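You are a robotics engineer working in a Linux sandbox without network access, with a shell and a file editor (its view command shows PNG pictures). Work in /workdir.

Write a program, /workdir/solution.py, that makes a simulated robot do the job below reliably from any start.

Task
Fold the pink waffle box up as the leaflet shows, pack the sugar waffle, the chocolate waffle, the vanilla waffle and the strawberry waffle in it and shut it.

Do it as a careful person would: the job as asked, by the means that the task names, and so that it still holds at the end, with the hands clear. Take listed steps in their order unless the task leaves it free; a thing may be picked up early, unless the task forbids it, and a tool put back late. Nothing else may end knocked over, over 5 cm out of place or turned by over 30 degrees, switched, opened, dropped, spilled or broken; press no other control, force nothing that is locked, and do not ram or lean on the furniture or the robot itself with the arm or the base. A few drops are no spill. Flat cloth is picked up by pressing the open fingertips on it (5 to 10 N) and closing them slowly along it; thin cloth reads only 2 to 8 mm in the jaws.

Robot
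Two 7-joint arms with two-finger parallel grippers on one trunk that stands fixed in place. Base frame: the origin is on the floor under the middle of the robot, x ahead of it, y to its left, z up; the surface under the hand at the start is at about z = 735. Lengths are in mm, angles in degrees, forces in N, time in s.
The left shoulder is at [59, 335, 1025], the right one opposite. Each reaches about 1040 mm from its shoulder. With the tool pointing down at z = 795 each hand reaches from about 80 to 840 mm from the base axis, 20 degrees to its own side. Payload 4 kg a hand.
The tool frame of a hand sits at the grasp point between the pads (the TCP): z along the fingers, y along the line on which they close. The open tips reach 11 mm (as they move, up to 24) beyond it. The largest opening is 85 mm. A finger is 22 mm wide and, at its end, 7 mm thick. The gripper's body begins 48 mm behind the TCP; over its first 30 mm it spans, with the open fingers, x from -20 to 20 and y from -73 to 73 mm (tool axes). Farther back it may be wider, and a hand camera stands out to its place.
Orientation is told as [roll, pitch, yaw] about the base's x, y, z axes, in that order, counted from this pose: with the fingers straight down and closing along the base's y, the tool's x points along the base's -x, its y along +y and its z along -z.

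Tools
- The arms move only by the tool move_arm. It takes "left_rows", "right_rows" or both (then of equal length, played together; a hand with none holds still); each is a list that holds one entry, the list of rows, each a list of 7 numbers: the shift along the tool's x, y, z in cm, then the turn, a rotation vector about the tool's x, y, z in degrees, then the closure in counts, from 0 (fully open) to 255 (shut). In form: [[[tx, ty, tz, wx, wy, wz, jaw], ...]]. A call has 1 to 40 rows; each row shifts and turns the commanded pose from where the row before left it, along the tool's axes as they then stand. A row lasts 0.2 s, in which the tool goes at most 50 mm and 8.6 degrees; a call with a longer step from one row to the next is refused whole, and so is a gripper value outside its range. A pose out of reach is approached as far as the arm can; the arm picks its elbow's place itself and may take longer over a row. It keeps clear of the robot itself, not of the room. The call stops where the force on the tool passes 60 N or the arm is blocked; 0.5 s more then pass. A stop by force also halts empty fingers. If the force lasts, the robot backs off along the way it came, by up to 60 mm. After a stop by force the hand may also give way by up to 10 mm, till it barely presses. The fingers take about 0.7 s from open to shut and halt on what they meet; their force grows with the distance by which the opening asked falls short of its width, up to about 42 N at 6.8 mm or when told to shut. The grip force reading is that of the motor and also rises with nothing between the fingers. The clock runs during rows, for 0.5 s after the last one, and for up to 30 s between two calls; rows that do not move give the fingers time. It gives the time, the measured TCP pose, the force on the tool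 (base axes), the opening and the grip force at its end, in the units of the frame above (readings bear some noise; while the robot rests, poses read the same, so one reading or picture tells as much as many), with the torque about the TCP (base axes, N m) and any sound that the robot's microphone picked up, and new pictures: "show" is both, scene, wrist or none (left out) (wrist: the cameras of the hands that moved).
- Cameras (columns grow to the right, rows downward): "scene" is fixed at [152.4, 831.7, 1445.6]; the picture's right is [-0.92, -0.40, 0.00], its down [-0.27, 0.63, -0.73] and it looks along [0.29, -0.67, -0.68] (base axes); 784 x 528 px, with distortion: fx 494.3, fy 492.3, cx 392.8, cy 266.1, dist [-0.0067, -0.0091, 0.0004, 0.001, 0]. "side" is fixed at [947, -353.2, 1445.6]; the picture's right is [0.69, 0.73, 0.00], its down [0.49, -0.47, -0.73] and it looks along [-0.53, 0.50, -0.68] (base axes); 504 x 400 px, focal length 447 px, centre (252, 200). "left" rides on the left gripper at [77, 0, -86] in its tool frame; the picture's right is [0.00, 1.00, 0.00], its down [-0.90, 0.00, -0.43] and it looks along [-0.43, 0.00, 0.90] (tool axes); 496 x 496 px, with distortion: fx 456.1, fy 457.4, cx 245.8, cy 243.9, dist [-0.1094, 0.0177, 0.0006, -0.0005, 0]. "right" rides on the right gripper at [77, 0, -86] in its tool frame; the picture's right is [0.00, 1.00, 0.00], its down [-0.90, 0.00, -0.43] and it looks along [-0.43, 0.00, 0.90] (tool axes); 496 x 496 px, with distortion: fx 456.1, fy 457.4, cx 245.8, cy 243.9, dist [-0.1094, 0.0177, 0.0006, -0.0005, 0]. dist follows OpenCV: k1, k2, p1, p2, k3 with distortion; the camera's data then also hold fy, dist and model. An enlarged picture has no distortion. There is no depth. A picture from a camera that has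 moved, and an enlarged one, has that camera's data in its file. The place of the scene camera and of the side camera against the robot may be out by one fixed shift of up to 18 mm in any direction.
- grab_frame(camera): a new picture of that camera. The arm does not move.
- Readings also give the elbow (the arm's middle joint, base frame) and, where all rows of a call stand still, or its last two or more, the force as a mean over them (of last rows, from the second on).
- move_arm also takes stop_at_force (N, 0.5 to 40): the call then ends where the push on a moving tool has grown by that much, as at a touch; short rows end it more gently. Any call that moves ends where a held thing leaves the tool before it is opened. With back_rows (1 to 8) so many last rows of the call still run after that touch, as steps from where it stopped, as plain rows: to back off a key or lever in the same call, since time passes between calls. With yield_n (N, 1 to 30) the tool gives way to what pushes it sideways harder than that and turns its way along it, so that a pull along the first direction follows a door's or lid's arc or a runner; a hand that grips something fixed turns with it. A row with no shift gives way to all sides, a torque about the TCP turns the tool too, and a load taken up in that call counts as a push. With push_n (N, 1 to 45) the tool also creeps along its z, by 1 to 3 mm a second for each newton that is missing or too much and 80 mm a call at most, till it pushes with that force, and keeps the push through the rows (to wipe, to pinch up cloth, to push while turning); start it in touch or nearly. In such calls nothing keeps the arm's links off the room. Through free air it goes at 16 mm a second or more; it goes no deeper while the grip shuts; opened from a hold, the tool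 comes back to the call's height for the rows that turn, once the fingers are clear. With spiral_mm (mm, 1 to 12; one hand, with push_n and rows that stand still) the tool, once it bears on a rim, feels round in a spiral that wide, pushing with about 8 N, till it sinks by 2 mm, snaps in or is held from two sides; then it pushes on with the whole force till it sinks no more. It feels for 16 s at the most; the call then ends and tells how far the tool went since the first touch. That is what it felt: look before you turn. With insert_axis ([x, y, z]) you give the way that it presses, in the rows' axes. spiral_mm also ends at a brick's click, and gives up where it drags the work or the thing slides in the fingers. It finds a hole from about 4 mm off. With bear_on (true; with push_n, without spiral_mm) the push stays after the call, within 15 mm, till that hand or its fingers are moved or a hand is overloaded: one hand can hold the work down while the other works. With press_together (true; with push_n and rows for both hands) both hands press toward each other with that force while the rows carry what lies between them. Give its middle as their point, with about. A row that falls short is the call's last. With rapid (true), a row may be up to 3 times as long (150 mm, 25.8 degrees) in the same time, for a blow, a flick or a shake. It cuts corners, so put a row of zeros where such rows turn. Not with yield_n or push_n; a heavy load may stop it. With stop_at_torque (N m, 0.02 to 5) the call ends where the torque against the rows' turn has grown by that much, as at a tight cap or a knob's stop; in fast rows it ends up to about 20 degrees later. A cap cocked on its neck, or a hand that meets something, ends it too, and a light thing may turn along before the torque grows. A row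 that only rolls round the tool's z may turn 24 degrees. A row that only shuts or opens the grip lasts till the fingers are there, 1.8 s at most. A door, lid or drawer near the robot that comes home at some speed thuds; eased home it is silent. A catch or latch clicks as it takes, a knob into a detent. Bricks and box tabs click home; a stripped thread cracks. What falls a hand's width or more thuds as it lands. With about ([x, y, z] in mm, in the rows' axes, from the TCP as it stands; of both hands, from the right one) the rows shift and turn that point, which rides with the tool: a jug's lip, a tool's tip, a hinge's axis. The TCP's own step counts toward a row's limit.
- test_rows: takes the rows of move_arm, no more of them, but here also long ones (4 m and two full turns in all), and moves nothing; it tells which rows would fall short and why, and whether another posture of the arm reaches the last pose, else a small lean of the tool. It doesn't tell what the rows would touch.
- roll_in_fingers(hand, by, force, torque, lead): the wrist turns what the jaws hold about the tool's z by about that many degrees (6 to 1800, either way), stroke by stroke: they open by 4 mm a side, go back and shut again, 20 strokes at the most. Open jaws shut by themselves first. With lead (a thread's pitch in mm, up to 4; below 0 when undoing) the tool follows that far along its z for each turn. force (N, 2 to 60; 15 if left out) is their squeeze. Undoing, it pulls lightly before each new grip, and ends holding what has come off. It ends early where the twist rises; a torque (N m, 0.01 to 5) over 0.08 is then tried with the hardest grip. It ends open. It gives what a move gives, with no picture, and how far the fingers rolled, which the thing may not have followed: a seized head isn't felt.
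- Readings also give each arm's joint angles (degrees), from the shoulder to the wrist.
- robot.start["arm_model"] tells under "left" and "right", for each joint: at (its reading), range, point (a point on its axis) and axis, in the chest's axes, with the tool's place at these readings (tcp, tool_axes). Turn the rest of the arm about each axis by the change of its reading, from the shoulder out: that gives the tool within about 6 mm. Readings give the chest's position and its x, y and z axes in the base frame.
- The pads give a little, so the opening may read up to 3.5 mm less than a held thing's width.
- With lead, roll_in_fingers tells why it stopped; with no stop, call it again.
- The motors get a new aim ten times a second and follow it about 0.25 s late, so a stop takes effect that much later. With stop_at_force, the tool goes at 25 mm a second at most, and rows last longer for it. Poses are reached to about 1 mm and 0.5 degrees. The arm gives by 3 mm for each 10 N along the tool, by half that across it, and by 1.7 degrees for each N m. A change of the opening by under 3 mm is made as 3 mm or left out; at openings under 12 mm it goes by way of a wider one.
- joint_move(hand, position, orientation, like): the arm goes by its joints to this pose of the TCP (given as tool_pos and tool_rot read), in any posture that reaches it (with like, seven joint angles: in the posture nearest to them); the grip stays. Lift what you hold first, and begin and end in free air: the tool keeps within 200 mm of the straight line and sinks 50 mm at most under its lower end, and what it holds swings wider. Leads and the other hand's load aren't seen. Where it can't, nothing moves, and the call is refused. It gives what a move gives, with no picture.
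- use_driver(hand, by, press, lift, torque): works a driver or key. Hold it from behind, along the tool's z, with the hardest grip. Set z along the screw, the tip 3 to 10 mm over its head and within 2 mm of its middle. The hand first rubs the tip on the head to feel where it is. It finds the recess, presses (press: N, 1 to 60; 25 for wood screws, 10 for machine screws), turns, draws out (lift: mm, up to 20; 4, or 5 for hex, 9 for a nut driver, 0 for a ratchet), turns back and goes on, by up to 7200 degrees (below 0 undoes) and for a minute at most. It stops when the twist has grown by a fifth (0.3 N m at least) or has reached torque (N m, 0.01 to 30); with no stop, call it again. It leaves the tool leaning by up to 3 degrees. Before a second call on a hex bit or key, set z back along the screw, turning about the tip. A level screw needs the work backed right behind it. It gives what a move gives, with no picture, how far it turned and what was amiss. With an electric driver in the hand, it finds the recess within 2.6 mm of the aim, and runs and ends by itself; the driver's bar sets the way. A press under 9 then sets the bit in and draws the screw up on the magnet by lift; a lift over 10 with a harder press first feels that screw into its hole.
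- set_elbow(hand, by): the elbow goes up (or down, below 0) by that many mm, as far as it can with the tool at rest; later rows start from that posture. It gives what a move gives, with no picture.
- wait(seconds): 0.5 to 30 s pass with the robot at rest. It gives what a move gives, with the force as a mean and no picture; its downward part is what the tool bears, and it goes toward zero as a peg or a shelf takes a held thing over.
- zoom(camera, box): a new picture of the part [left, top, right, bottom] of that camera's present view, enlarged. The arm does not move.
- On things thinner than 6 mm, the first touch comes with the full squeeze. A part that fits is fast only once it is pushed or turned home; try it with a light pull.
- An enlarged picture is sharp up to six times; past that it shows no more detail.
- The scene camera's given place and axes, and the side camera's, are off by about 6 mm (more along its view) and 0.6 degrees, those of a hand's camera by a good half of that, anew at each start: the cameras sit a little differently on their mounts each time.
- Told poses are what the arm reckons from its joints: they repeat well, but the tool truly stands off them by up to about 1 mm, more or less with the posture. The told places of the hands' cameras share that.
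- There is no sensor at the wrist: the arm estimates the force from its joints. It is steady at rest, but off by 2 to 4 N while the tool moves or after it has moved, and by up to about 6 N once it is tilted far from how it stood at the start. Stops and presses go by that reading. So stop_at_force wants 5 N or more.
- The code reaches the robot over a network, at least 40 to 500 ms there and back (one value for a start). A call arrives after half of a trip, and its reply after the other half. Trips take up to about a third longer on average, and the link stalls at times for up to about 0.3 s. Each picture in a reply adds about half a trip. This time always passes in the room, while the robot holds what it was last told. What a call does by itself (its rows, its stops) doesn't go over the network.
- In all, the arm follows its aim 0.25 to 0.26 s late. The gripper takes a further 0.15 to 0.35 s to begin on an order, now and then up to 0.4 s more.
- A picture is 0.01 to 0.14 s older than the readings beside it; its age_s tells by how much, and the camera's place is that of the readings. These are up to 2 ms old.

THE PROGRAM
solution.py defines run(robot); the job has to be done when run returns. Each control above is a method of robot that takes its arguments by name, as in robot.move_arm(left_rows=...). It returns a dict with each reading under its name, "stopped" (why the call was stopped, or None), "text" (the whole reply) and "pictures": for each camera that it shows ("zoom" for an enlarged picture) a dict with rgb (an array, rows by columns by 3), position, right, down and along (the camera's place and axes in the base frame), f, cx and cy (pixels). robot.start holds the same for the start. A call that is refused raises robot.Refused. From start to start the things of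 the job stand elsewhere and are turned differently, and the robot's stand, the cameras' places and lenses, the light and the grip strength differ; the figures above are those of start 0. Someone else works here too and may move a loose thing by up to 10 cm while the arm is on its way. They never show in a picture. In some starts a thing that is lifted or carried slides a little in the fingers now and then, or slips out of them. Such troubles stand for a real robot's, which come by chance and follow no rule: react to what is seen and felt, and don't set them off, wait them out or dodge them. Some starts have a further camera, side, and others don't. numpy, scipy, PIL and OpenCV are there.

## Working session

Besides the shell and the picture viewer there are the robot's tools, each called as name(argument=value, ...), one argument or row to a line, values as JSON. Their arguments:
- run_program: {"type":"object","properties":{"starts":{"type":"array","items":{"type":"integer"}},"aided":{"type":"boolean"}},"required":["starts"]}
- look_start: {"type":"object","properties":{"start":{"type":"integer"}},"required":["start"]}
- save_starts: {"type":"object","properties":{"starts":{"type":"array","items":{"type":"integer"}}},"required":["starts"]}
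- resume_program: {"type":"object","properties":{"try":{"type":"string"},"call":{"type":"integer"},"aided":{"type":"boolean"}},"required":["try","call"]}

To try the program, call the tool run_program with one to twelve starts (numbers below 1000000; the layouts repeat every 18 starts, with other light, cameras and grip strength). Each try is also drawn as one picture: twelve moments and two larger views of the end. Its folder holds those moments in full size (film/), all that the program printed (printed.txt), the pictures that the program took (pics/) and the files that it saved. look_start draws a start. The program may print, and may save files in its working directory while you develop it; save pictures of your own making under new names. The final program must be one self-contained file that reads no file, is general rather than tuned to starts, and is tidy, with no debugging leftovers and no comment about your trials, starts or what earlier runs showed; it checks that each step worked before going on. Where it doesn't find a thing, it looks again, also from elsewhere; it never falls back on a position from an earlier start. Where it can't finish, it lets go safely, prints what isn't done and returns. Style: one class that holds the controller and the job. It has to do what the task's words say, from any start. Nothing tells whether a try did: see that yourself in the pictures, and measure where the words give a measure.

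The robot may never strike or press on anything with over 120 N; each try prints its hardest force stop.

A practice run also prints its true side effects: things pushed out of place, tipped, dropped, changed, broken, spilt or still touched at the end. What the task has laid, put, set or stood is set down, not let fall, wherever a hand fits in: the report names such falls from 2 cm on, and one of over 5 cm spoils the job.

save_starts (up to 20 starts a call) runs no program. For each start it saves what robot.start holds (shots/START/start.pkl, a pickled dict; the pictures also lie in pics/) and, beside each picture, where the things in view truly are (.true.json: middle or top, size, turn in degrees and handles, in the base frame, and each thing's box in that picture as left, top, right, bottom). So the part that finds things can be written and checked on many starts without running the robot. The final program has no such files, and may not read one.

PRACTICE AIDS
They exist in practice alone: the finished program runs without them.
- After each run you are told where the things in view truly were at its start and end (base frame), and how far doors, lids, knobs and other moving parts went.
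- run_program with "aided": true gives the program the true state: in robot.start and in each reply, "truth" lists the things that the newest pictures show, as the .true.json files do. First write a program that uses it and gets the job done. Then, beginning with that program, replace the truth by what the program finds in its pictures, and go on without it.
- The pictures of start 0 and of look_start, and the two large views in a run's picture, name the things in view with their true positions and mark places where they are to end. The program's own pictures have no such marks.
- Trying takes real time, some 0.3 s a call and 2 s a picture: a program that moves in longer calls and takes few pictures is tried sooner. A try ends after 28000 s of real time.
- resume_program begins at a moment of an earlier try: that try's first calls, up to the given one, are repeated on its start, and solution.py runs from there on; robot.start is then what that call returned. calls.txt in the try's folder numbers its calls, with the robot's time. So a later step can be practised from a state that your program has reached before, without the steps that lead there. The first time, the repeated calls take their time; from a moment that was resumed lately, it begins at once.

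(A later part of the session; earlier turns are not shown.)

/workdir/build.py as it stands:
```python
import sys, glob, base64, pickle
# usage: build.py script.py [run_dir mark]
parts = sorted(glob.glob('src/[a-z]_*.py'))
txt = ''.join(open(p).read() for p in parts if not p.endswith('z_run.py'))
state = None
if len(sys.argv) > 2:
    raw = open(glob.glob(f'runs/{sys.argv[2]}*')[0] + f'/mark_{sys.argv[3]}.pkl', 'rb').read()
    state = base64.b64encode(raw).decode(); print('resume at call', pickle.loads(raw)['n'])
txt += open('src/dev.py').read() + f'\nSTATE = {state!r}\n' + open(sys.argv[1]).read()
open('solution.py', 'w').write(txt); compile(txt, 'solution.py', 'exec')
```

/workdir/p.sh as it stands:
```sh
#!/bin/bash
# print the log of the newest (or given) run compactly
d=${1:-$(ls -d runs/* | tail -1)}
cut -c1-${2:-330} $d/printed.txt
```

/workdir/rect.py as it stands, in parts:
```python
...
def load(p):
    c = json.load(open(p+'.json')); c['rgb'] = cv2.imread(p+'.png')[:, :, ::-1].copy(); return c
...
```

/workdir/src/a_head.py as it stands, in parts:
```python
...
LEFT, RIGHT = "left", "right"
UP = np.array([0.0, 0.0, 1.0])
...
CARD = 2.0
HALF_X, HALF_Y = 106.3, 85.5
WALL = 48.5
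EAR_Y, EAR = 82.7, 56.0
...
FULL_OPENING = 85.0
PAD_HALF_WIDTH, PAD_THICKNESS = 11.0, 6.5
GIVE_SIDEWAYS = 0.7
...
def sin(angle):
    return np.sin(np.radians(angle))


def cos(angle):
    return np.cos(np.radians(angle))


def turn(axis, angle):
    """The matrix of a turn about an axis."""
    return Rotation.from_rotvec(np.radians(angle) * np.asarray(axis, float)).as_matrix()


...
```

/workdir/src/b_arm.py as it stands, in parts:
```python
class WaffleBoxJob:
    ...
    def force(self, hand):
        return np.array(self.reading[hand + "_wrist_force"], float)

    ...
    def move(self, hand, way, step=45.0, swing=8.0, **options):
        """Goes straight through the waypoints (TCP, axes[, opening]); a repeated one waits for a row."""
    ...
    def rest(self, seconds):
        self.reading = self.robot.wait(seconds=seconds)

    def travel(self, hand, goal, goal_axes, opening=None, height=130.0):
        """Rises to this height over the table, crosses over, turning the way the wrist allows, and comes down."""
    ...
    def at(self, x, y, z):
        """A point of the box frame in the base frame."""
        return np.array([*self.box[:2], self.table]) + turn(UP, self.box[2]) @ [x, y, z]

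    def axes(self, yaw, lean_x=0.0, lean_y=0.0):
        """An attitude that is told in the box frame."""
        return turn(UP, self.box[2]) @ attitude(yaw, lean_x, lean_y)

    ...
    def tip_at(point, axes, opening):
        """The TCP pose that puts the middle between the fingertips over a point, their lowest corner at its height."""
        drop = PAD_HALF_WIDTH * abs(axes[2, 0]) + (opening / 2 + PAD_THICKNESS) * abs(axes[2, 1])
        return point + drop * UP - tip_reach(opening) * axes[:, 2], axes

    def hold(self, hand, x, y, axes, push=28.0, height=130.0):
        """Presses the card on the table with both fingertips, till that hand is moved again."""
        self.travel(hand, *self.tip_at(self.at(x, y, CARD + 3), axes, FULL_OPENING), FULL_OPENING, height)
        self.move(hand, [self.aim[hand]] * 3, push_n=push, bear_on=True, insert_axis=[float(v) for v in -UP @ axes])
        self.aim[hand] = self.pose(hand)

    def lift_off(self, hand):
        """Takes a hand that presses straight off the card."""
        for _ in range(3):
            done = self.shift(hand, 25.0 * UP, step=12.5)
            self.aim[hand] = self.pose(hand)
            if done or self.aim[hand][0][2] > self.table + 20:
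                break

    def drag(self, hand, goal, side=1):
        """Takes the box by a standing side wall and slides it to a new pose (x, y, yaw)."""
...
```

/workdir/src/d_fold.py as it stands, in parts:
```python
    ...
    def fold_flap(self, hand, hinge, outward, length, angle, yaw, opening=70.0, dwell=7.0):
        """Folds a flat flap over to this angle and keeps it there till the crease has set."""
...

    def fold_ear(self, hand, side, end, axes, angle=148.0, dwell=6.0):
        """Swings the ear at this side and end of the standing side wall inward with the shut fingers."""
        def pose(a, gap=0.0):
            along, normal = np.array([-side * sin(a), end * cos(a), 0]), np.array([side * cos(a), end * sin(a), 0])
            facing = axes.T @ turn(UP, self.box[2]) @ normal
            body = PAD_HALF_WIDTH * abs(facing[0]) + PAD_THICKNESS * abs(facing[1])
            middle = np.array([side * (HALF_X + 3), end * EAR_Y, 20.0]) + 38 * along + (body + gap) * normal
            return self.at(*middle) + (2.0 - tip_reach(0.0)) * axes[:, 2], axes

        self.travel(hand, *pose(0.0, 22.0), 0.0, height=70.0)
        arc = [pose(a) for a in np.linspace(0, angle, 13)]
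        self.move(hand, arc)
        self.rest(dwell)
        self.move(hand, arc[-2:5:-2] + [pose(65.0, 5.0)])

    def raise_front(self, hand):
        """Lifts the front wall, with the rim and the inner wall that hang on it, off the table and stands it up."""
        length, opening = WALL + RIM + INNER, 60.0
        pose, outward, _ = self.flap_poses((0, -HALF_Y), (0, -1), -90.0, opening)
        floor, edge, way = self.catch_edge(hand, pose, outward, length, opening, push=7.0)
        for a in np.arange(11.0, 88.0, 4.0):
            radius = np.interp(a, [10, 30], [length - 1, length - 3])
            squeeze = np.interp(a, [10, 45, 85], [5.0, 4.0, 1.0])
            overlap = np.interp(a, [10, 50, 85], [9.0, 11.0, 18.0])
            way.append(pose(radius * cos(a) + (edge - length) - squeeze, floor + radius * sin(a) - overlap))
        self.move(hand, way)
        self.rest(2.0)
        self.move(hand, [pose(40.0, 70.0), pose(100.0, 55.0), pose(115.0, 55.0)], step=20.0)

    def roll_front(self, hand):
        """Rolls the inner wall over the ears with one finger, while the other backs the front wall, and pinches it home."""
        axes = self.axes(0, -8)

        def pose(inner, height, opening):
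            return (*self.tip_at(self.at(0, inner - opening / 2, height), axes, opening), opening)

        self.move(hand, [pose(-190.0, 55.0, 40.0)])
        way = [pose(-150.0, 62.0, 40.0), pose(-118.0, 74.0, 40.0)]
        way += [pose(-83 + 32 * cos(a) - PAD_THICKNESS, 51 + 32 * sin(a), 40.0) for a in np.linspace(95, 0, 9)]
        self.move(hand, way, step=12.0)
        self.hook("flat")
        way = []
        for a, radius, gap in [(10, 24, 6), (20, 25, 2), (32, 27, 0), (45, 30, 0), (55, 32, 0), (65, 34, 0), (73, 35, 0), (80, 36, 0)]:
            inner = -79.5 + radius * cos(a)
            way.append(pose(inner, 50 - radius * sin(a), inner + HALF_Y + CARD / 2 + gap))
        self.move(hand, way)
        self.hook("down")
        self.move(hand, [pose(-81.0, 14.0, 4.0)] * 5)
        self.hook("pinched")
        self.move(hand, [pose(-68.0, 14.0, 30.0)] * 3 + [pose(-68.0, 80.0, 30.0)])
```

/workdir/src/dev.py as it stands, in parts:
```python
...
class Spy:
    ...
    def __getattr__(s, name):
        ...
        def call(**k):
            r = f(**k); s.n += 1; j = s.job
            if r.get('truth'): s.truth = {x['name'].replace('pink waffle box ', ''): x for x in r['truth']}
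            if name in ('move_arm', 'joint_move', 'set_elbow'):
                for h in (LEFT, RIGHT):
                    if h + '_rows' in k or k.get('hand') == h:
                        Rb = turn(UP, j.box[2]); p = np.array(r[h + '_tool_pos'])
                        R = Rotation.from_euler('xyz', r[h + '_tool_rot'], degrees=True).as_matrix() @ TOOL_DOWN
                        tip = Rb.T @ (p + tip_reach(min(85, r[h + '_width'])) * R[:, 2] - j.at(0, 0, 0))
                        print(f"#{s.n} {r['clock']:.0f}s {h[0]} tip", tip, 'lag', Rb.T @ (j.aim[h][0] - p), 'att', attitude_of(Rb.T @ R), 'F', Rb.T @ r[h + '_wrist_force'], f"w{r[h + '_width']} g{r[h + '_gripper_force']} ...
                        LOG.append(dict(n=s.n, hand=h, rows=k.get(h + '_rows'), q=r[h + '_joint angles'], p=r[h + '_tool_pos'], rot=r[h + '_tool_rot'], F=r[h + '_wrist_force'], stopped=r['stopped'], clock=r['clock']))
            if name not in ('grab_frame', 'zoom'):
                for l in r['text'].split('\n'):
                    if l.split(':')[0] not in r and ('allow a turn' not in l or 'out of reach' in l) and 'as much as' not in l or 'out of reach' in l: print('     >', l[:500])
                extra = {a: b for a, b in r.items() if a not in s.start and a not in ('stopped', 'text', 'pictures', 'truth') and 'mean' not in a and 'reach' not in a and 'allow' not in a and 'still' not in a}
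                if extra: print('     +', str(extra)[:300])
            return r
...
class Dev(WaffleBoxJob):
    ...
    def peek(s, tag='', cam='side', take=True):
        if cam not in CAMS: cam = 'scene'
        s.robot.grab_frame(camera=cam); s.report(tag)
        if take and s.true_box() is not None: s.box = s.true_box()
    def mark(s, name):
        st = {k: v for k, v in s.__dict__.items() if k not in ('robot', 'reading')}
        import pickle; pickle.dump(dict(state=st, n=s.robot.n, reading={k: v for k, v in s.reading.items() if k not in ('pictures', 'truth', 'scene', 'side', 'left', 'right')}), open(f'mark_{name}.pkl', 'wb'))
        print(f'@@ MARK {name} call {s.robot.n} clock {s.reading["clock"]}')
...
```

View /workdir/runs/019_start1/film.png

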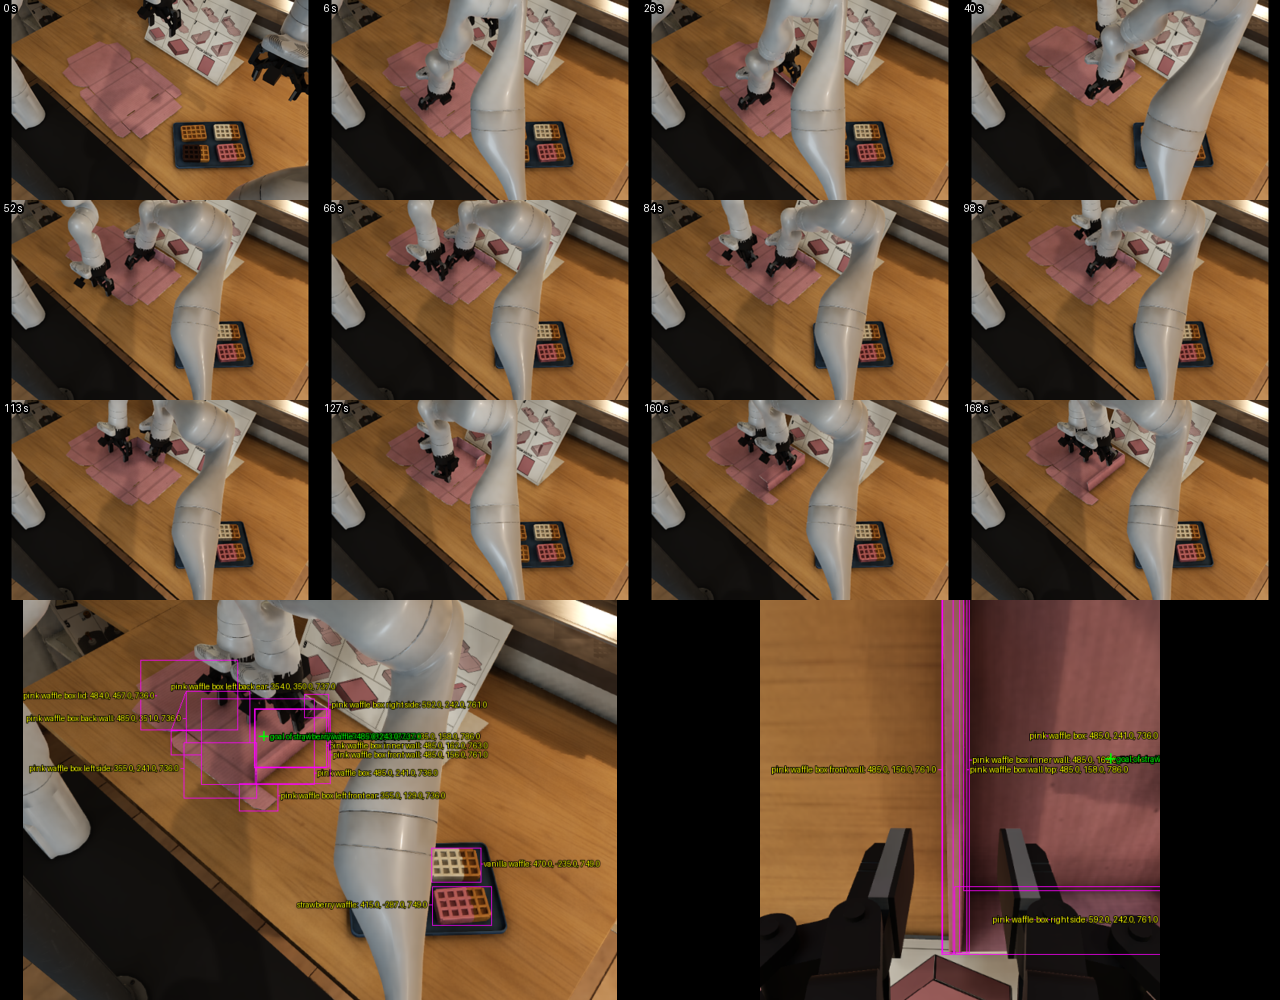

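```bash
cd /workdir && grep -n -i "sound\|click\|hear" runs/019_start1/printed.txt | cut -c1-300; grep "^     +" runs/019_start1/printed.txt | cut -c1-220 | sort | uniq -c | sort -rn | grep -v "allow a turn[^,]*, -[0-9.]*\]}$" | head
```

```text
      3      + {'left_still pressing with': 28}
      2      + {'right_still pressing with': 28}
      2      + {'right_still pressing with': 20}
      1      + {'right_still pressing with': 28, "left joints allow a turn about the tool's z of": [60.0, -290.0], 'stopped in row 4 (left hand)': "the force on the tool changed by as much as was asked; the commanded pose now li
      1      + {'right_still pressing with': 28, "left joints allow a turn about the tool's z of": [100.0, -360.0], 'stopped in row 4 (left hand)': "the force on the tool changed by as much as was asked; the commanded pose now l
      1      + {'left_still pressing with': 28, "right joints allow a turn about the tool's z of": [270.0, -160.0], 'stopped in row 4 (right hand)': "the force on the tool changed by as much as was asked; the commanded pose now 
      1      + {"right joints allow a turn about the tool's z of": [250.0, -160.0], 'stopped in row 2 (right hand)': 'the held thing left the tool; the commanded pose is now the measured one'}
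```

```bash
cd /workdir && python3 - <<'E'
import pickle
s=pickle.load(open('shots/1/start.pkl','rb')); print(list(s.keys()))
m=pickle.load(open('runs/019_start1/mark_rolled.pkl','rb')); print(m['reading'].keys()); print(m['reading']['text'])
E
python3 - <<'E'
p='/workdir/src/dev.py'; s=open(p).read()
s=s.replace("r = f(**k); s.n += 1; j = s.job","r = f(**k); s.n += 1; j = s.job\n            open('texts.txt', 'a').write(f'### {s.n} {name}\\n' + r['text'] + '\\n')")
s=s.replace("and 'still' not in a}","and 'still' not in a and 'stopped' not in a}")
open(p,'w').write(s)

p='/workdir/src/b_arm.py'; s=open(p).read()
a=s.index('    def hold(self'); b=s.index('    def lift_off(')
s=s[:a]+'''    def hold(self, hand, x, y, axes, push=34.0, against=(0.0, 0.0), height=70.0):
        """Presses the card on the table with both fingertips, till that hand is moved again.

        The arm pushes sideways as it gives; that push is taken out, or turned against the one to come.
        """
        self.travel(hand, *self.tip_at(self.at(x, y, CARD + 3), axes, FULL_OPENING), FULL_OPENING, height)
        free = self.force(hand)
        press = dict(push_n=push, bear_on=True, insert_axis=[float(v) for v in -UP @ axes])
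        self.move(hand, [self.aim[hand]] * 4, **press)
        sideways = (self.force(hand) - free - turn(UP, self.box[2]) @ [*against, 0.0]) * [1, 1, 0]
        self.move(hand, [(self.aim[hand][0] + GIVE_SIDEWAYS * sideways, axes)] * 3, **press)
        self.aim[hand] = self.pose(hand)

'''+s[b:]
open(p,'w').write(s)

p='/workdir/src/d_fold.py'; s=open(p).read()
a=s.index('    def fold_ear('); b=s.index('    def raise_front(')
s=s[:a]+'''    def fold_ear(self, hand, side, end, axes, angle, dwell):
        """Swings an ear inward with one finger, while the other backs its side wall from outside."""
        def pose(a, opening, gap=0.0):
            pushing = min(1.0, a / 90.0)
            inward = 40 * sin(a) - (gap + 10.0) * (1 - pushing) - PAD_THICKNESS * (a <= 90) * pushing
            along = 40 * cos(a) + PAD_HALF_WIDTH * pushing
            middle = self.at(side * (HALF_X - inward + opening / 2), end * (EAR_Y + along), 17.0)
            return (*self.tip_at(middle, axes, opening), opening)

        def backed(a):
            return max(40 * sin(a) + 2.0, 16.0)

        self.travel(hand, *pose(0.0, 50.0, 14.0), height=70.0)
        way = [pose(a, 50.0) for a in np.linspace(0, 105, 8)]
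        way += [pose(a, backed(a) + 6 * (angle - a) / (angle - 105)) for a in np.linspace(105, angle, 5)[1:]]
        self.move(hand, way)
        self.rest(dwell)
        self.move(hand, [pose(120.0, 50.0), pose(100.0, 50.0), pose(80.0, 50.0), pose(62.0, 50.0)])

'''+s[b:]
open(p,'w').write(s)
E
cat > exp.py <<'E'
def script(j):
    Dev.hook = lambda s, tag: s.peek(tag, take=False)
    j.drag(LEFT, np.array([480., 240, 0]))
    j.travel(LEFT, *j.tip_at(j.at(-175, 0, 70), j.axes(0), 70), 70, height=70)
    j.hold(RIGHT, 30, 0, j.axes(-90, 0, -20), against=(3, 0))
    j.peek('held')
    j.fold_flap(LEFT, (-HALF_X, 0), (-1, 0), WALL, 140, 0)
    j.peek('near wall'); j.mark('near')
    j.lift_off(RIGHT)
    j.hold(RIGHT, 0, -35, j.axes(-90, 0, -20), push=20, height=10)
    j.fold_ear(LEFT, -1, 1, j.axes(90), 150, 5)
    j.peek('back ear')
    j.fold_ear(LEFT, 1, 1, j.axes(90), 150, 5)
    j.travel(LEFT, *j.tip_at(j.at(0, 120, 70), j.axes(0, 10), 0), 85, height=70)
    j.lift_off(RIGHT)
    j.travel(RIGHT, *j.tip_at(j.at(140, -120, 70), j.axes(-90, 0, -12), 0), 50, height=70)
    j.hold(LEFT, 0, 88, j.axes(0, 10), height=70)
    j.peek('back ears')
    j.fold_ear(RIGHT, 1, -1, j.axes(-90, 0, -12), 130, 3)
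    j.fold_ear(RIGHT, -1, -1, j.axes(-90), 130, 3)
    j.peek('ears'); j.peek('ears', 'scene'); j.mark('ears')
    j.raise_front(RIGHT)
    j.peek('raised'); j.mark('raised')
    j.roll_front(RIGHT)
    j.peek('rolled'); j.peek('rolled', 'scene'); j.mark('rolled')
E
python3 build.py exp.py 019 far
```

```text
['stopped', 'text', 'clock', 'left_tool_pos', 'left_tool_rot', 'left_wrist_force', 'left_torque', 'left_width', 'left_gripper_force', 'left_joint angles', 'left_elbow', 'right_tool_pos', 'right_tool_rot', 'right_wrist_force', 'right_torque', 'right_width', 'right_gripper_force', 'right_joint angles', 'right_elbow', 'chest position', 'chest axes', 'pictures', 'arm_model']
dict_keys(['stopped', 'text', 'clock', 'left_tool_pos', 'left_tool_rot', 'left_wrist_force', 'left_still pressing with', 'left_torque', 'left_width', 'left_gripper_force', 'left_joint angles', 'left_elbow', 'right_tool_pos', 'right_tool_rot', 'right_wrist_force', 'right_torque', 'right_width', 'right_gripper_force', 'right_joint angles', 'right_elbow', "right joints allow a turn about the tool's z of", 'chest position', 'chest axes'])
clock: 167.9
left_tool_pos: [489.0, 332.5, 748.7]
left_tool_rot: [0.2, 9.2, 0.4]
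left_wrist_force: [-5.6, -0.5, 27.8]
left_still pressing with: 28
left_torque: [-0.12, -0.34, 0.22]
left_width: 86.0
left_gripper_force: 1.8
left_joint angles: [-20.3, 51.7, -32.1, 99.0, 33.0, 49.1, 151.4]
left_elbow: [365.9, 450.0, 1288.0]
right_tool_pos: [482.4, 158.6, 839.0]
right_tool_rot: [0.2, -7.5, 0.2]
right_wrist_force: [0.6, 0.2, -2.2]
right_torque: [0.06, -0.04, 0.0]
right_width: 29.5
right_gripper_force: 0.1
right_joint angles: [33.7, 60.6, -45.4, 61.0, 48.0, 70.7, 103.4]
right_elbow: [367.0, -134.1, 1234.8]
right joints allow a turn about the tool's z of: [330.0, -80.0]
chest position: [-0.5, -0.3, 1024.8]
chest axes: [[1.0, 0.0, 0.0005], [0.0, 1.0, 0.0003], [-0.0005, -0.0003, 1.0]]
resume at call 13
```

resume_program(
  try="runs/019_start1",
  call=13,
  aided=true,
)

```text
start 1: the program ran to its end; ended at 168 s after 64 calls; force stops 0; side effects: waffle box is still touched; waffle box back is still touched; waffle box lid is still touched; picture: runs/020_start1/film.png
truly, at the start (base frame, mm): pink waffle box middle [380.0, 149.0, 736.0], turned -6.0 degrees; sugar waffle middle [392.0, -152.0, 749.0], turned 135.0 degrees; pink waffle box inside top [380.0, 150.0, 737.0], turned -6.0 degrees; chocolate waffle middle [336.0, -204.0, 749.0], turned 130.0 degrees; vanilla waffle middle [470.0, -235.0, 749.0], turned 132.0 degrees; strawberry waffle middle [415.0, -287.0, 749.0], turned 136.0 degrees; pink waffle box right side middle [510.0, 136.0, 736.0], turned to 0.0 degrees (shut 90.0, open 0.0); waffle box leaflet middle [738.0, 118.0, 868.0], turned -92.0 degrees; pink waffle box right front ear middle [498.0, 24.0, 736.0], turned to -0.0 degrees (shut 90.0, open 0.0); pink waffle box right back ear middle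 [521.0, 244.0, 736.0], turned to 0.0 degrees (shut 90.0, open 0.0); pink waffle box front wall middle [368.0, 39.0, 736.0], turned to -0.0 degrees (shut 90.0, open 0.0); pink waffle box wall top middle [366.0, 13.0, 736.0], turned to -0.0 degrees (shut 90.0, open 0.0); pink waffle box back wall middle [391.0, 258.0, 736.0], turned to -0.0 degrees (shut 90.0, open 0.0); pink waffle box inner wall middle [363.0, -14.0, 736.0], turned to -0.0 degrees (shut 90.0, open 0.0); pink waffle box right lid wing middle [523.0, 354.0, 736.0], turned to 0.0 degrees (shut 90.0, open 0.0); waffle tray middle [403.0, -219.0, 741.0], turned 43.0 degrees
truly, at the end (base frame, mm): pink waffle box middle [478.0, 235.0, 736.0], turned 0.0 degrees; pink waffle box inside top [478.0, 236.0, 737.0], turned 0.0 degrees; chocolate waffle middle [336.0, -204.0, 749.0], turned 130.0 degrees; vanilla waffle middle [470.0, -235.0, 749.0], turned 132.0 degrees; strawberry waffle middle [415.0, -287.0, 749.0], turned 136.0 degrees; pink waffle box back wall middle [479.0, 345.0, 736.0], turned to -0.0 degrees (shut 90.0, open 0.0); pink waffle box inner wall middle [477.0, 136.0, 795.0], turned to 33.4 degrees (shut 90.0, open 0.0); pink waffle box wall top middle [477.0, 118.0, 776.0], turned to 55.1 degrees (shut 90.0, open 0.0); pink waffle box right back ear middle [562.0, 317.0, 764.0], turned to 89.1 degrees (shut 90.0, open 0.0); pink waffle box front wall middle [477.0, 133.0, 755.0], turned to 49.3 degrees (shut 90.0, open 0.0); pink waffle box left back ear middle [395.0, 319.0, 764.0], turned to 86.9 degrees (shut 90.0, open 0.0); pink waffle box left front ear middle [396.0, 148.0, 764.0], turned to 80.9 degrees (shut 90.0, open 0.0); pink waffle box right front ear middle [558.0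, 147.0, 764.0], turned to 80.4 degrees (shut 90.0, open 0.0); pink waffle box lid middle [479.0, 450.0, 736.0], turned to 0.1 degrees (shut 90.0, open 0.0); pink waffle box right side middle [588.0, 234.0, 760.0], turned to 81.7 degrees (shut 90.0, open 0.0); pink waffle box left side middle [368.0, 235.0, 760.0], turned to 82.3 degrees (shut 90.0, open 0.0)
truly, parts that move: pink waffle box right side turns from 90 (shut) to 0 (open) degrees: 0 at the start, 0 to 138.5 on the way, 81.7 at the end; pink waffle box right front ear turns from 90 (shut) to 0 (open) degrees: -0 at the start, -5.6 to 131 on the way, 80.4 at the end; pink waffle box right back ear turns from 90 (shut) to 0 (open) degrees: 0 at the start, -5.6 to 152.3 on the way, 89.1 at the end; pink waffle box front wall turns from 90 (shut) to 0 (open) degrees: -0 at the start, -0 to 90.5 on the way, 49.3 at the end; pink waffle box wall top turns from 90 (shut) to 0 (open) degrees: -0 at the start, -0 to 99.5 on the way, 55.1 at the end; pink waffle box back wall turns from 90 (shut) to 0 (open) degrees: -0 at the start, -0.2 to -0 on the way, -0 at the end; pink waffle box inner wall turns from 90 (shut) to 0 (open) degrees: -0 at the start, -0 to 62.1 on the way, 33.4 at the end; pink waffle box right lid wing turns from 90 (shut) to 0 (open) degrees: 0 at the start, 0 to 0 on the way, 0 at the end
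s call 59 clock 135.5
#60 138s r tip [   1.4 -205.4    6. ] lag [-1.5 -0.8 -1. ] att [-85.6   0.8   0.2] F [ 0.4  0.1 -0.6] w60.0 g0.0 q [ 24  56 -30  82  31  52  31] 
#61 140s r tip [   1.1 -205.5    1.3] lag [-1.1 -0.7 -6.3] att [-85.6   0.4   0. ] F [-0.   1.1 -1. ] w60.0 g0.2 q [ 25  56 -29  82  31  50  31] touch
#62 141s r tip [   1.1 -199.4    1.2] lag [-1.1  5.4 -0.3] att [-86.4   0.9   0.6] F [ -0.8 -10.2   2.9] w60.0 g1.0 q [ 26  57 -29  80  31  52  30] 
#63 142s r tip [   1.2 -199.5    1.2] lag [-1.2  3.3 -0.3] att [-86.2   0.9   0.4] F [-0.6 -7.1  1.8] w60.0 g0.3 q [ 25  57 -29  81  31  52  30] 
#64 149s r tip [   0.1 -103.3   80. ] lag [-0.2  0.4 -0.5] att [-90.1   0.2  -0. ] F [-0.6 -2.1  1.6] w60.0 g0.4 q [ 35  57 -29  61  26  68  27] 
#66 153s r tip [   0.  -211.7   54.9] lag [-0.1  0.2  0.1] att [-90.    0.2  -0.1] F [ 1.1  1.4 -0.8] w60.0 g0.0 q [ 24  50 -29  82  27  55  29] 
== raised #67 box [477.8 234.6  -0.3] est-true [-0.2  0.   0. ] tilt 0 fw=26.4 iw=1.4 lbe=86.9 ls=77.4 rbe=89.1 rfe=74.8 rs=77.6 wt=28.6
@@ MARK raised call 67 clock 153.4
#68 156s r tip [   0.2 -210.2   56.2] lag [-0.3  0.2  0.3] att [ 0.3 -7.6 -0.1] F [ 0.4  0.4 -0.9] w40.0 g0.1 q [ 18  52 -46  89  52  56  98] 
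#69 161s r tip [  0.1 -74.7  56.3] lag [-0.2 -2.6 -3.8] att [ 0.1 -7.7 -0.6] F [0.3 1.1 5.9] w40.4 g1.7 q [ 34  62 -44  64  49  67 100] 
== flat #70 box [477.7 234.6  -0.3] est-true [ 0.1 -0.   0. ] tilt 0 fw=86.4 iw=13.2 lbe=86.9 lfe=100.2 rbe=89.1 rfe=100.8 rs=86.1 wt=76.7
#71 163s r tip [  1.  -77.7  25.4] lag [-1.1 -2.1 -9.2] att [-0.  -7.9 -0.3] F [-1.2 -2.2 14.3] w17.6 g14.3 q [ 34  64 -44  66  52  64  98] 
== down #72 box [477.8 234.6  -0.2] est-true [-0. -0. -0.] tilt 0 fw=90.5 iw=58.4 lbe=86.9 lfe=91.0 ls=90.4 rbe=89.1 rfe=91.0 wt=99.5
#73 165s r tip [  1.  -78.5  25.7] lag [ -1.1  -4.1 -10.1] att [-0.3 -7.9 -1. ] F [-0.6 -0.2 13.7] w16.8 g32.6 q [ 33  64 -44  67  52  63  98] 
== pinched #74 box [477.8 234.6  -0.2] est-true [-0. -0. -0.] tilt 0 fw=89.2 iw=62.1 lbe=86.9 lfe=89.6 ls=90.4 rbe=89.1 rfe=89.6 wt=98.2
#75 168s r tip [  0.1 -83.2  80.7] lag [-0.2  0.1  0.8] att [ 0.1 -7.7  0.2] F [ 1.   0.6 -0.9] w30.0 g0.1 q [ 33  60 -45  64  48  70 101] 
== rolled #76 box [477.7 234.6  -0.3] est-true [ 0.1 -0.   0. ] tilt 0 fw=49.3 iw=33.4 lbe=86.9 lfe=81.0 rbe=89.1 rfe=80.5 rs=81.7 wt=55.1
== rolled #77 box [477.7 234.6  -0.3] est-true [0. 0. 0.] tilt 0 fw=49.3 iw=33.4 lbe=86.9 lfe=81.0 rbe=89.1 rfe=80.4 rs=81.7 wt=55.1
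@@ MARK rolled call 77 clock 167.5
```

```bash
cd /workdir; ./p.sh "" 200 | head -56
```

```text
#14 34s l tip [108.8   0.4  15.5] lag [ 1.4 -0.3  1. ] att [90.2  0.4 -0.1] F [-1.1 -1.   0.2] w45.1 g0.2 q [ 20  43  -6 101   6  37  66] 
#15 36s l tip [105.5   1.1  13. ] lag [ 0.8 -1.1  0.9] att [90.1 -0.   0.1] F [-1.2 -0.  -0.3] w2.4 g26.9 q [ 20  42  -6 102   6  36  66] 
#16 40s l tip [104.8   0.7  15.8] lag [ 1.4 -0.7  0.7] att [89.9  0.3 -0. ] F [-1.4 -0.4 -0.3] w44.9 g0.0 q [ 6 48 -6 87  6 45 76] 
#17 44s l tip [-176.7    0.3   69.7] lag [ 1.7 -0.3  0.3] att [ 0.4 -0.1  0.1] F [-0.4 -0.7  0.4] w70.0 g0.1 q [ -4  23 -30 138  28  25 130] 
#18 46s r tip [30.4  0.   8.5] lag [-0.4 -0.1  0.3] att [-90.    0.  -19.7] F [-0.5  1.1  1.1] w85.2 g0.0 q [ 32  69 -36  57  26  46  32] 
#19 48s r tip [32.3  1.1  6.2] lag [-2.3 -1.1  2.6] att [-90.    0.1 -20.2] F [-5.8 -8.1 27.1] w85.6 g1.2 q [ 32  70 -36  56  26  46  32] 
#20 49s r tip [30.5  1.2  5.9] lag [-6.2 -7.5  2.9] att [-90.2  -0.7 -21. ] F [ 0.1  1.5 30.7] w86.0 g2.2 q [ 32  69 -36  59  26  44  31] 
== held #21 box [480. 241.   0.] est-true [ 0. -1.  0.] tilt 0 rbe=-0.8 rfe=-0.8 rs=81.4
#22 50s l tip [-177.1    0.2    5.2] lag [ 1.3 -0.3 -0.2] att [ 4.   0.1 -0.5] F [-0.8 -1.1  0.7] w70.0 g0.1 q [ 13  34  -9 141  43   8 113] 
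#23 52s l tip [-177.     0.4    0.7] lag [ 1.2 -0.5 -5.7] att [ 3.9  0.  -0.5] F [-0.8 -1.   1.7] w70.0 g0.3 q [ 14  34  -8 141  43   7 112] touch
#24 54s l tip [-167.9   -0.4    0.7] lag [ 5.8  0.3 -0.3] att [ 2.8  0.3 -0.5] F [-10.8  -0.6   4.7] w70.3 g1.5 q [ 12  35 -11 139  43   9 114] 
#25 60s l tip [-89.   -0.7  26.6] lag [ 1.   0.8 -1.5] att [-0.2  0.2 -0.2] F [-5.3 -0.6  3.7] w70.3 g1.3 q [ -5  37 -28 125  38  27 128] 
#27 70s l tip [-135.5   -0.2   59.7] lag [0.2 0.3 1.1] att [-0.2  0.1 -0.2] F [ 0.5 -0.8 -1.1] w70.0 g0.1 q [ -7  28 -32 131  32  28 129] 
== near wall #28 box [482.  241.2  -0. ] est-true [-2.  -0.2  0. ] tilt 0 lbe=-0.5 lfe=-0.5 ls=82.1 rbe=-0.8 rfe=-0.8 rs=81.4
@@ MARK near call 28 clock 69.9
#29 72s r tip [25.9 -6.   6.9] lag [ 2.6  5.9 24. ] att [-89.9  -0.5 -20.1] F [0.5 2.2 1.1] w85.6 g0.5 q [ 32  68 -35  60  26  44  31] stopped in row 2 (right hand): the held thing left the tool; the 
#30 73s r tip [24.4 -5.2 31.8] lag [ 1.5 -0.8  0.1] att [-89.9  -0.5 -20.2] F [-0.   1.  -2.2] w85.2 g0.0 q [ 32  66 -36  60  25  46  31] 
#31 74s r tip [  0.8 -36.    8.1] lag [-0.8  0.9  0.7] att [-89.9  -0.2 -19.8] F [-0.4  1.8 -0.1] w85.2 g0.0 q [ 29  64 -34  70  26  38  29] 
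#32 75s r tip [  1.1 -35.2   6.4] lag [-1.1  0.2  2.4] att [-89.9  -0.1 -19.9] F [-4.4 -5.  20.3] w85.6 g0.8 q [ 29  64 -34  70  26  38  29] 
#33 76s r tip [  0.3 -35.2   6.2] lag [-3.  -4.4  2.6] att [-90.   -0.4 -20.5] F [ 0.1  3.4 18. ] w85.6 g1.6 q [ 29  64 -34  71  26  37  29] 
#34 80s l tip [-155.9  122.2   16.8] lag [0.5 0.5 0.2] att [89.9  0.2 -0.1] F [-0.5  0.2 -0.6] w49.9 g0.0 q [-12  30  -6 139  15  12  82] 
#35 83s l tip [-99.1  59.2  15.8] lag [ 1.7 -0.1  1.3] att [90.   0.3 -0.1] F [-3.   2.1 -0.6] w22.1 g1.3 q [  1  32  -6 129   9  20  76] 
#37 90s l tip [-103.6  108.4   16.5] lag [-0.1  0.7  0.5] att [90.   0.2 -0.1] F [ 0.8 -1.1  0.4] w49.9 g0.1 q [ -9  33  -7 130  12  18  82] 
== back ear #38 box [478.6 236.6  -0.3] est-true [3.4 4.6 0.3] tilt 0 lbe=86.9 lfe=-0.5 ls=82.3 rfe=-0.8 rs=81.4
#39 93s l tip [156.1 121.4  15.9] lag [-0.9  1.4  1.1] att [89.9  0.3 -0.1] F [-1.4 -1.9 -0.8] w49.9 g0.1 q [-7 53 -9 76  9 51 87] 
#40 96s l tip [97.2 57.5 15. ] lag [-0.   1.7  2.1] att [89.9  0.3 -0.3] F [-0.8 -1.3 -0.4] w22.1 g0.4 q [-1 47 -9 90 10 44 79] 
#42 104s l tip [103.6 108.3  15.8] lag [-0.1  0.9  1.2] att [89.9  0.2 -0.3] F [-1.9 -0.4  0.6] w49.9 g0.0 q [-7 48 -9 89 10 44 84] 
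#43 107s l tip [  3.1 118.7  83.4] lag [-0.8  1.4  1.5] att [-0.3 10.1 -0.3] F [-1.3 -0.3 -0.1] w85.2 g0.0 q [-25  44 -35  97  27  60 160] 
#44 108s r tip [  1.6 -36.   14.4] lag [ 2.2  5.3 16.8] att [-89.9   0.  -20.1] F [-0.6  1.6 -1.5] w85.2 g0.0 q [ 29  63 -34  72  26  38  29] 
#45 110s r tip [ 139.8 -119.9   76.6] lag [ 0.1 -0.8 -1. ] att [-89.7   0.3 -12. ] F [ 0.6  1.2 -0.9] w49.9 g0.1 q [ 24  66 -35  43  24  69  45] 
#46 111s l tip [-0.4 87.   5.8] lag [0.3 1.1 1.1] att [-0.3 10.2 -0.3] F [-0.9 -0.1 -0.8] w85.2 g0.0 q [-19  51 -31 100  32  49 152] 
#47 113s l tip [ 0.8 87.   3.6] lag [-0.7  1.1  3.3] att [-0.3  9.3 -0.3] F [-8.9  0.1 32.7] w85.6 g1.9 q [-19  51 -31 100  32  48 152] 
#48 114s l tip [ 0.8 87.   3.5] lag [-6.2  1.2  3.4] att [-0.3  8.7 -0.3] F [-2.3  1.  32.9] w85.6 g1.6 q [-19  50 -31 101  32  47 151] 
== back ears #49 box [477.6 234.6  -0.3] est-true [1. 2. 0.] tilt 0 lbe=86.9 ls=82.3 rbe=89.1 rfe=-0.8 rs=81.6
#50 115s r tip [ 154.6 -121.3   21.7] lag [ 0.7 -1.4 -2.4] att [-89.6  -0.  -12. ] F [-1.8  1.3  3. ] w50.4 g0.2 q [ 24  71 -34  42  24  65  47] 
#51 119s r tip [ 92.5 -67.9  21.3] lag [-0.6 -0.1 -2. ] att [-89.7   0.1 -12. ] F [-0.5 -0.1 -0.5] w32.9 g0.2 q [ 29  68 -34  49  25  61  38] 
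#53 125s r tip [ 103.5 -108.1   19.8] lag [ 0.  -1.  -0.5] att [-89.7   0.1 -12. ] F [ 1.3  0.1 -0.2] w49.9 g0.1 q [ 24  66 -34  55  25  58  40] 
#54 128s r tip [-154.8 -123.    17.8] lag [-0.6  0.2 -0.8] att [-90.    0.1   0.1] F [ 0.1 -0.4 -0.2] w49.9 g0.1 q [ 43  50 -27  91  29  47   8] 
#55 131s r tip [-91.8 -67.9  17.5] lag [-0.2 -0.2 -0.4] att [-89.7   0.1   0.2] F [-0.3 -1.6 -1.2] w32.9 g0.5 q [ 43  58 -28  71  28  58  15] 
#57 136s r tip [-102.6 -109.6   17.7] lag [-1.   0.5 -0.7] att [-89.8  -0.    0.1] F [ 1.2  2.6 -1.4] w49.9 g0.1 q [ 40  54 -27  82  28  52  14] 
== ears #58 box [477.6 234.6  -0.3] est-true [0. 0. 0.] tilt 0 lbe=86.9 lfe=74.0 ls=82.1 rbe=89.1 rs=81.7
== ears #59 box [477.6 234.6  -0.3] est-true [0. 0. 0.] tilt 0 lbe=86.9 lfe=74.0 ls=82.1 rbe=89.1 rs=81.7
@@ MARK ears call 59 clock 135.5
#60 138s r tip [   1.4 -205.4    6. ] lag [-1.5 -0.8 -1. ] att [-85.6   0.8   0.2] F [ 0.4  0.1 -0.6] w60.0 g0.0 q [ 24  56 -30  82  31  52  31] 
#61 140s r tip [   1.1 -205.5    1.3] lag [-1.1 -0.7 -6.3] att [-85.6   0.4   0. ] F [-0.   1.1 -1. ] w60.0 g0.2 q [ 25  56 -29  82  31  50  31] touch
#62 141s r tip [   1.1 -199.4    1.2] lag [-1.1  5.4 -0.3] att [-86.4   0.9   0.6] F [ -0.8 -10.2   2.9] w60.0 g1.0 q [ 26  57 -29  80  31  52  30] 
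#63 142s r tip [   1.2 -199.5    1.2] lag [-1.2  3.3 -0.3] att [-86.2   0.9   0.4] F [-0.6 -7.1  1.8] w60.0 g0.3 q [ 25  57 -29  81  31  52  30] 
#64 149s r tip [   0.1 -103.3   80. ] lag [-0.2  0.4 -0.5] att [-90.1   0.2  -0. ] F [-0.6 -2.1  1.6] w60.0 g0.4 q [ 35  57 -29  61  26  68  27] 
#66 153s r tip [   0.  -211.7   54.9] lag [-0.1  0.2  0.1] att [-90.    0.2  -0.1] F [ 1.1  1.4 -0.8] w60.0 g0.0 q [ 24  50 -29  82  27  55  29] 
== raised #67 box [477.8 234.6  -0.3] est-true [-0.2  0.   0. ] tilt 0 fw=26.4 iw=1.4 lbe=86.9 ls=77.4 rbe=89.1 rfe=74.8 rs=77.6 wt=28.6
@@ MARK raised call 67 clock 153.4
#68 156s r tip [   0.2 -210.2   56.2] lag [-0.3  0.2  0.3] att [ 0.3 -7.6 -0.1] F [ 0.4  0.4 -0.9] w40.0 g0.1 q [ 18  52 -46  89  52  56  98] 
#69 161s r tip [  0.1 -74.7  56.3] lag [-0.2 -2.6 -3.8] att [ 0.1 -7.7 -0.6] F [0.3 1.1 5.9] w40.4 g1.7 q [ 34  62 -44  64  49  67 100] 
== flat #70 box [477.7 234.6  -0.3] est-true [ 0.1 -0.   0. ] tilt 0 fw=86.4 iw=13.2 lbe=86.9 lfe=100.2 rbe=89.1 rfe=100.8 rs=86.1 wt=76.7
#71 163s r tip [  1.  -77.7  25.4] lag [-1.1 -2.1 -9.2] att [-0.  -7.9 -0.3] F [-1.2 -2.2 14.3] w17.6 g14.3 q [ 34  64 -44  66  52  64  98] 
== down #72 box [477.8 234.6  -0.2] est-true [-0. -0. -0.] tilt 0 fw=90.5 iw=58.4 lbe=86.9 lfe=91.0 ls=90.4 rbe=89.1 rfe=91.0 wt=99.5
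```

```bash
cd /workdir && python3 - <<'E'
p='/workdir/src/d_fold.py'; s=open(p).read()
a=s.index('        self.move(hand, [pose(-190.0, 55.0, 40.0)])')
s=s[:a]+'''        self.move(hand, [pose(-190.0, 55.0, 40.0)])
        way = [pose(-150.0, 62.0, 40.0), pose(-118.0, 74.0, 40.0)]
        way += [pose(-83 + 38 * cos(a) - PAD_THICKNESS, 51 + 33 * sin(a), 40.0) for a in np.linspace(95, 0, 9)]
        self.move(hand, way, step=12.0)
        self.hook("flat")
        self.move(hand, [pose(-49.0, 42.0, 38.0)], step=5.0)
        self.hook("42")
        self.move(hand, [pose(-49.0, 32.0, 38.0)], step=5.0)
        self.hook("32")
        self.move(hand, [pose(-49.0, 9.0, 38.0)], step=6.0)
        self.hook("down")
        self.move(hand, [pose(-HALF_Y - CARD / 2 + opening, 9.0, opening) for opening in np.linspace(34, 4, 7)] + [pose(-80.5, 9.0, 4.0)] * 4)
        self.hook("pinched")
        self.move(hand, [pose(-68.0, 10.0, 30.0)] * 3 + [pose(-68.0, 80.0, 30.0)])
'''
open(p,'w').write(s)
E
cat > exp.py <<'E'
def script(j):
    Dev.hook = lambda s, tag: s.peek(tag, take=False)
    j.roll_front(RIGHT)
    j.peek('rolled'); j.peek('rolled', 'scene'); j.mark('rolled')
E
python3 build.py exp.py 020 raised
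```

```text
resume at call 67
```

resume_program(
  try="runs/020_start1",
  call=67,
  aided=true,
)

```text
start 1: the program ran to its end; ended at 170 s after 14 calls; force stops 0; side effects: waffle box is still touched; waffle box back is still touched; waffle box lid is still touched; picture: runs/021_start1/film.png
truly, at the start (base frame, mm): pink waffle box middle [380.0, 149.0, 736.0], turned -6.0 degrees; sugar waffle middle [392.0, -152.0, 749.0], turned 135.0 degrees; pink waffle box inside top [380.0, 150.0, 737.0], turned -6.0 degrees; chocolate waffle middle [336.0, -204.0, 749.0], turned 130.0 degrees; vanilla waffle middle [470.0, -235.0, 749.0], turned 132.0 degrees; strawberry waffle middle [415.0, -287.0, 749.0], turned 136.0 degrees; pink waffle box right side middle [510.0, 136.0, 736.0], turned to 0.0 degrees (shut 90.0, open 0.0); waffle box leaflet middle [738.0, 118.0, 868.0], turned -92.0 degrees; pink waffle box right front ear middle [498.0, 24.0, 736.0], turned to -0.0 degrees (shut 90.0, open 0.0); pink waffle box right back ear middle [521.0, 244.0, 736.0], turned to 0.0 degrees (shut 90.0, open 0.0); pink waffle box front wall middle [368.0, 39.0, 736.0], turned to -0.0 degrees (shut 90.0, open 0.0); pink waffle box wall top middle [366.0, 13.0, 736.0], turned to -0.0 degrees (shut 90.0, open 0.0); pink waffle box back wall middle [391.0, 258.0, 736.0], turned to -0.0 degrees (shut 90.0, open 0.0); pink waffle box inner wall middle [363.0, -14.0, 736.0], turned to -0.0 degrees (shut 90.0, open 0.0); pink waffle box right lid wing middle [523.0, 354.0, 736.0], turned to 0.0 degrees (shut 90.0, open 0.0); waffle tray middle [403.0, -219.0, 741.0], turned 43.0 degrees
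truly, at the end (base frame, mm): pink waffle box middle [478.0, 235.0, 736.0], turned 0.0 degrees; pink waffle box inside top [478.0, 236.0, 737.0], turned 0.0 degrees; chocolate waffle middle [336.0, -204.0, 749.0], turned 130.0 degrees; vanilla waffle middle [470.0, -235.0, 749.0], turned 132.0 degrees; strawberry waffle middle [415.0, -287.0, 749.0], turned 136.0 degrees; pink waffle box back wall middle [479.0, 345.0, 736.0], turned to -0.0 degrees (shut 90.0, open 0.0); pink waffle box wall top middle [477.0, 152.0, 785.0], turned to 77.3 degrees (shut 90.0, open 0.0); pink waffle box inner wall middle [477.0, 155.0, 762.0], turned to 101.6 degrees (shut 90.0, open 0.0); pink waffle box right back ear middle [559.0, 317.0, 761.0], turned to 89.1 degrees (shut 90.0, open 0.0); pink waffle box front wall middle [477.0, 149.0, 761.0], turned to 89.5 degrees (shut 90.0, open 0.0); pink waffle box left back ear middle [398.0, 319.0, 761.0], turned to 86.9 degrees (shut 90.0, open 0.0); pink waffle box right front ear middle [555.0, 151.0, 761.0], turned to 89.6 degrees (shut 90.0, open 0.0); pink waffle box lid middle [479.0, 450.0, 736.0], turned to 0.1 degrees (shut 90.0, open 0.0); pink waffle box right side middle [585.0, 234.0, 761.0], turned to 88.7 degrees (shut 90.0, open 0.0); pink waffle box left side middle [371.0, 235.0, 761.0], turned to 88.7 degrees (shut 90.0, open 0.0); pink waffle box right lid wing middle [600.0, 453.0, 736.0], turned to 0.1 degrees (shut 90.0, open 0.0)
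truly, parts that move: pink waffle box right side turns from 90 (shut) to 0 (open) degrees: 0 at the start, 0 to 90.4 on the way, 88.7 at the end; pink waffle box right front ear turns from 90 (shut) to 0 (open) degrees: -0 at the start, -0.8 to 131 on the way, 89.6 at the end; pink waffle box right back ear turns from 90 (shut) to 0 (open) degrees: 0 at the start, -0.9 to 152.3 on the way, 89.1 at the end; pink waffle box front wall turns from 90 (shut) to 0 (open) degrees: -0 at the start, -0 to 91.5 on the way, 89.5 at the end; pink waffle box wall top turns from 90 (shut) to 0 (open) degrees: -0 at the start, -0 to 99.5 on the way, 77.3 at the end; pink waffle box back wall turns from 90 (shut) to 0 (open) degrees: -0 at the start, -0.2 to -0 on the way, -0 at the end; pink waffle box inner wall turns from 90 (shut) to 0 (open) degrees: -0 at the start, -0 to 107.8 on the way, 101.6 at the end; pink waffle box right lid wing turns from 90 (shut) to 0 (open) degrees: 0 at the start, 0 to 0.1 on the way, 0.1 at the end
#68 156s r tip [   0.  -210.1   56.2] lag [-0.1  0.1  0.3] att [ 0.3 -7.7  0.1] F [ 0.1  0.2 -1. ] w40.0 g0.0 q [ 18  52 -46  89  52  56  98] 
#69 161s r tip [  0.1 -68.5  57.8] lag [-0.2 -2.8 -5.3] att [ 0.  -7.9 -0.6] F [1.3 1.  7.2] w40.4 g1.1 q [ 34  62 -45  63  50  68 100] 
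== flat #70 box [477.8 234.6  -0.3] est-true [0. 0. 0.] tilt 0 fw=91.5 iw=15.2 lbe=86.9 lfe=106.4 ls=85.0 rbe=89.1 rfe=106.7 rs=85.0 wt=67.8
#71 162s r tip [  0.3 -67.8  44.4] lag [-0.3 -0.2 -0.9] att [ 0.1 -7.9 -0. ] F [ 0.6 -0.8  3.8] w37.6 g0.7 q [ 35  63 -44  62  50  67 100] 
== 42 #72 box [477.8 234.6  -0.3] est-true [0. 0. 0.] tilt 0 fw=90.5 iw=16.4 lbe=86.9 lfe=90.0 ls=89.2 rbe=89.1 rfe=93.3 rs=89.1 wt=88.1
#73 163s r tip [  0.5 -67.4  36.1] lag [-0.5 -0.6 -2.6] att [ 0.1 -8.  -0. ] F [-0.2 -2.   5.2] w37.9 g1.7 q [ 35  64 -44  63  51  66 100] 
== 32 #74 box [477.8 234.6  -0.3] est-true [0. 0. 0.] tilt 0 fw=90.5 iw=17.8 lbe=86.9 lfe=90.0 ls=89.9 rbe=89.1 rfe=92.8 rs=90.4 wt=98.2
#75 164s r tip [  0.3 -67.3  12.3] lag [-0.3 -0.7 -1.7] att [-0. -8.  0.] F [0.6 0.1 4.8] w38.4 g3.5 q [ 36  66 -43  64  52  64  98] 
== down #76 box [477.8 234.6  -0.3] est-true [0. 0. 0.] tilt 0 fw=90.5 iw=39.5 lbe=86.9 lfe=90.0 ls=90.0 rbe=89.1 rfe=90.8 rs=90.4 wt=99.5
#77 167s r tip [ -1.7 -82.8  10.6] lag [ 1.5  0.3 -0.2] att [-0.  -7.4  0. ] F [-3.   1.5  2.7] w7.9 g16.3 q [ 34  64 -43  67  51  63  98] 
== pinched #78 box [477.8 234.6  -0.3] est-true [0. 0. 0.] tilt 0 fw=89.8 iw=107.8 lbe=86.9 lfe=89.6 ls=88.6 rbe=89.1 rfe=89.6 rs=88.6 wt=72.4
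#79 170s r tip [  0.3 -83.   81.5] lag [-0.5  0.   0. ] att [-0.  -7.4 -0.1] F [ 0.8 -0.1 -1. ] w30.0 g0.1 q [ 33  59 -45  64  48  70 102] 
== rolled #80 box [477.8 234.6  -0.3] est-true [0. 0. 0.] tilt 0 fw=89.5 iw=101.7 lbe=86.9 lfe=89.6 ls=88.7 rbe=89.1 rfe=89.6 rs=88.7 wt=77.3
== rolled #81 box [477.8 234.6  -0.3] est-true [0. 0. 0.] tilt 0 fw=89.5 iw=101.7 lbe=86.9 lfe=89.6 ls=88.7 rbe=89.1 rfe=89.6 rs=88.7 wt=77.3
@@ MARK rolled call 81 clock 169.7
```

```bash
cd /workdir; grep -i -n "sound\|click" $(ls -d runs/* | tail -1)/texts.txt
```

```text
(no output)
```

```bash
cd /workdir && ls view pics | head -60; ls -d runs/00[23]*/pics/*.png
```

```text
pics:

view:
a.png
o.png
o1.png
scenes0.png
scenes1.png
runs/002_start8/pics/000_left.png
runs/002_start8/pics/000_right.png
runs/002_start8/pics/000_scene.png
runs/002_start8/pics/000_side.png
runs/002_start8/pics/001_zoom.png
runs/002_start8/pics/002_zoom.png
runs/002_start8/pics/003_zoom.png
runs/002_start8/pics/004_zoom.png
runs/002_start8/pics/005_zoom.png
runs/003_start8/pics/000_left.png
runs/003_start8/pics/000_right.png
runs/003_start8/pics/000_scene.png
runs/003_start8/pics/000_side.png
runs/003_start8/pics/001_left.png
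runs/003_start8/pics/002_left.png
runs/003_start8/pics/003_zoom.png
runs/003_start8/pics/004_zoom.png
runs/003_start8/pics/006_zoom.png
runs/003_start8/pics/007_zoom.png
runs/003_start8/pics/008_left.png
runs/003_start8/pics/009_zoom.png
runs/003_start8/pics/011_zoom.png
runs/003_start8/pics/012_zoom.png
runs/003_start8/pics/013_zoom.png
runs/003_start8/pics/014_left.png
runs/003_start8/pics/014_scene.png
runs/003_start8/pics/015_zoom.png
```

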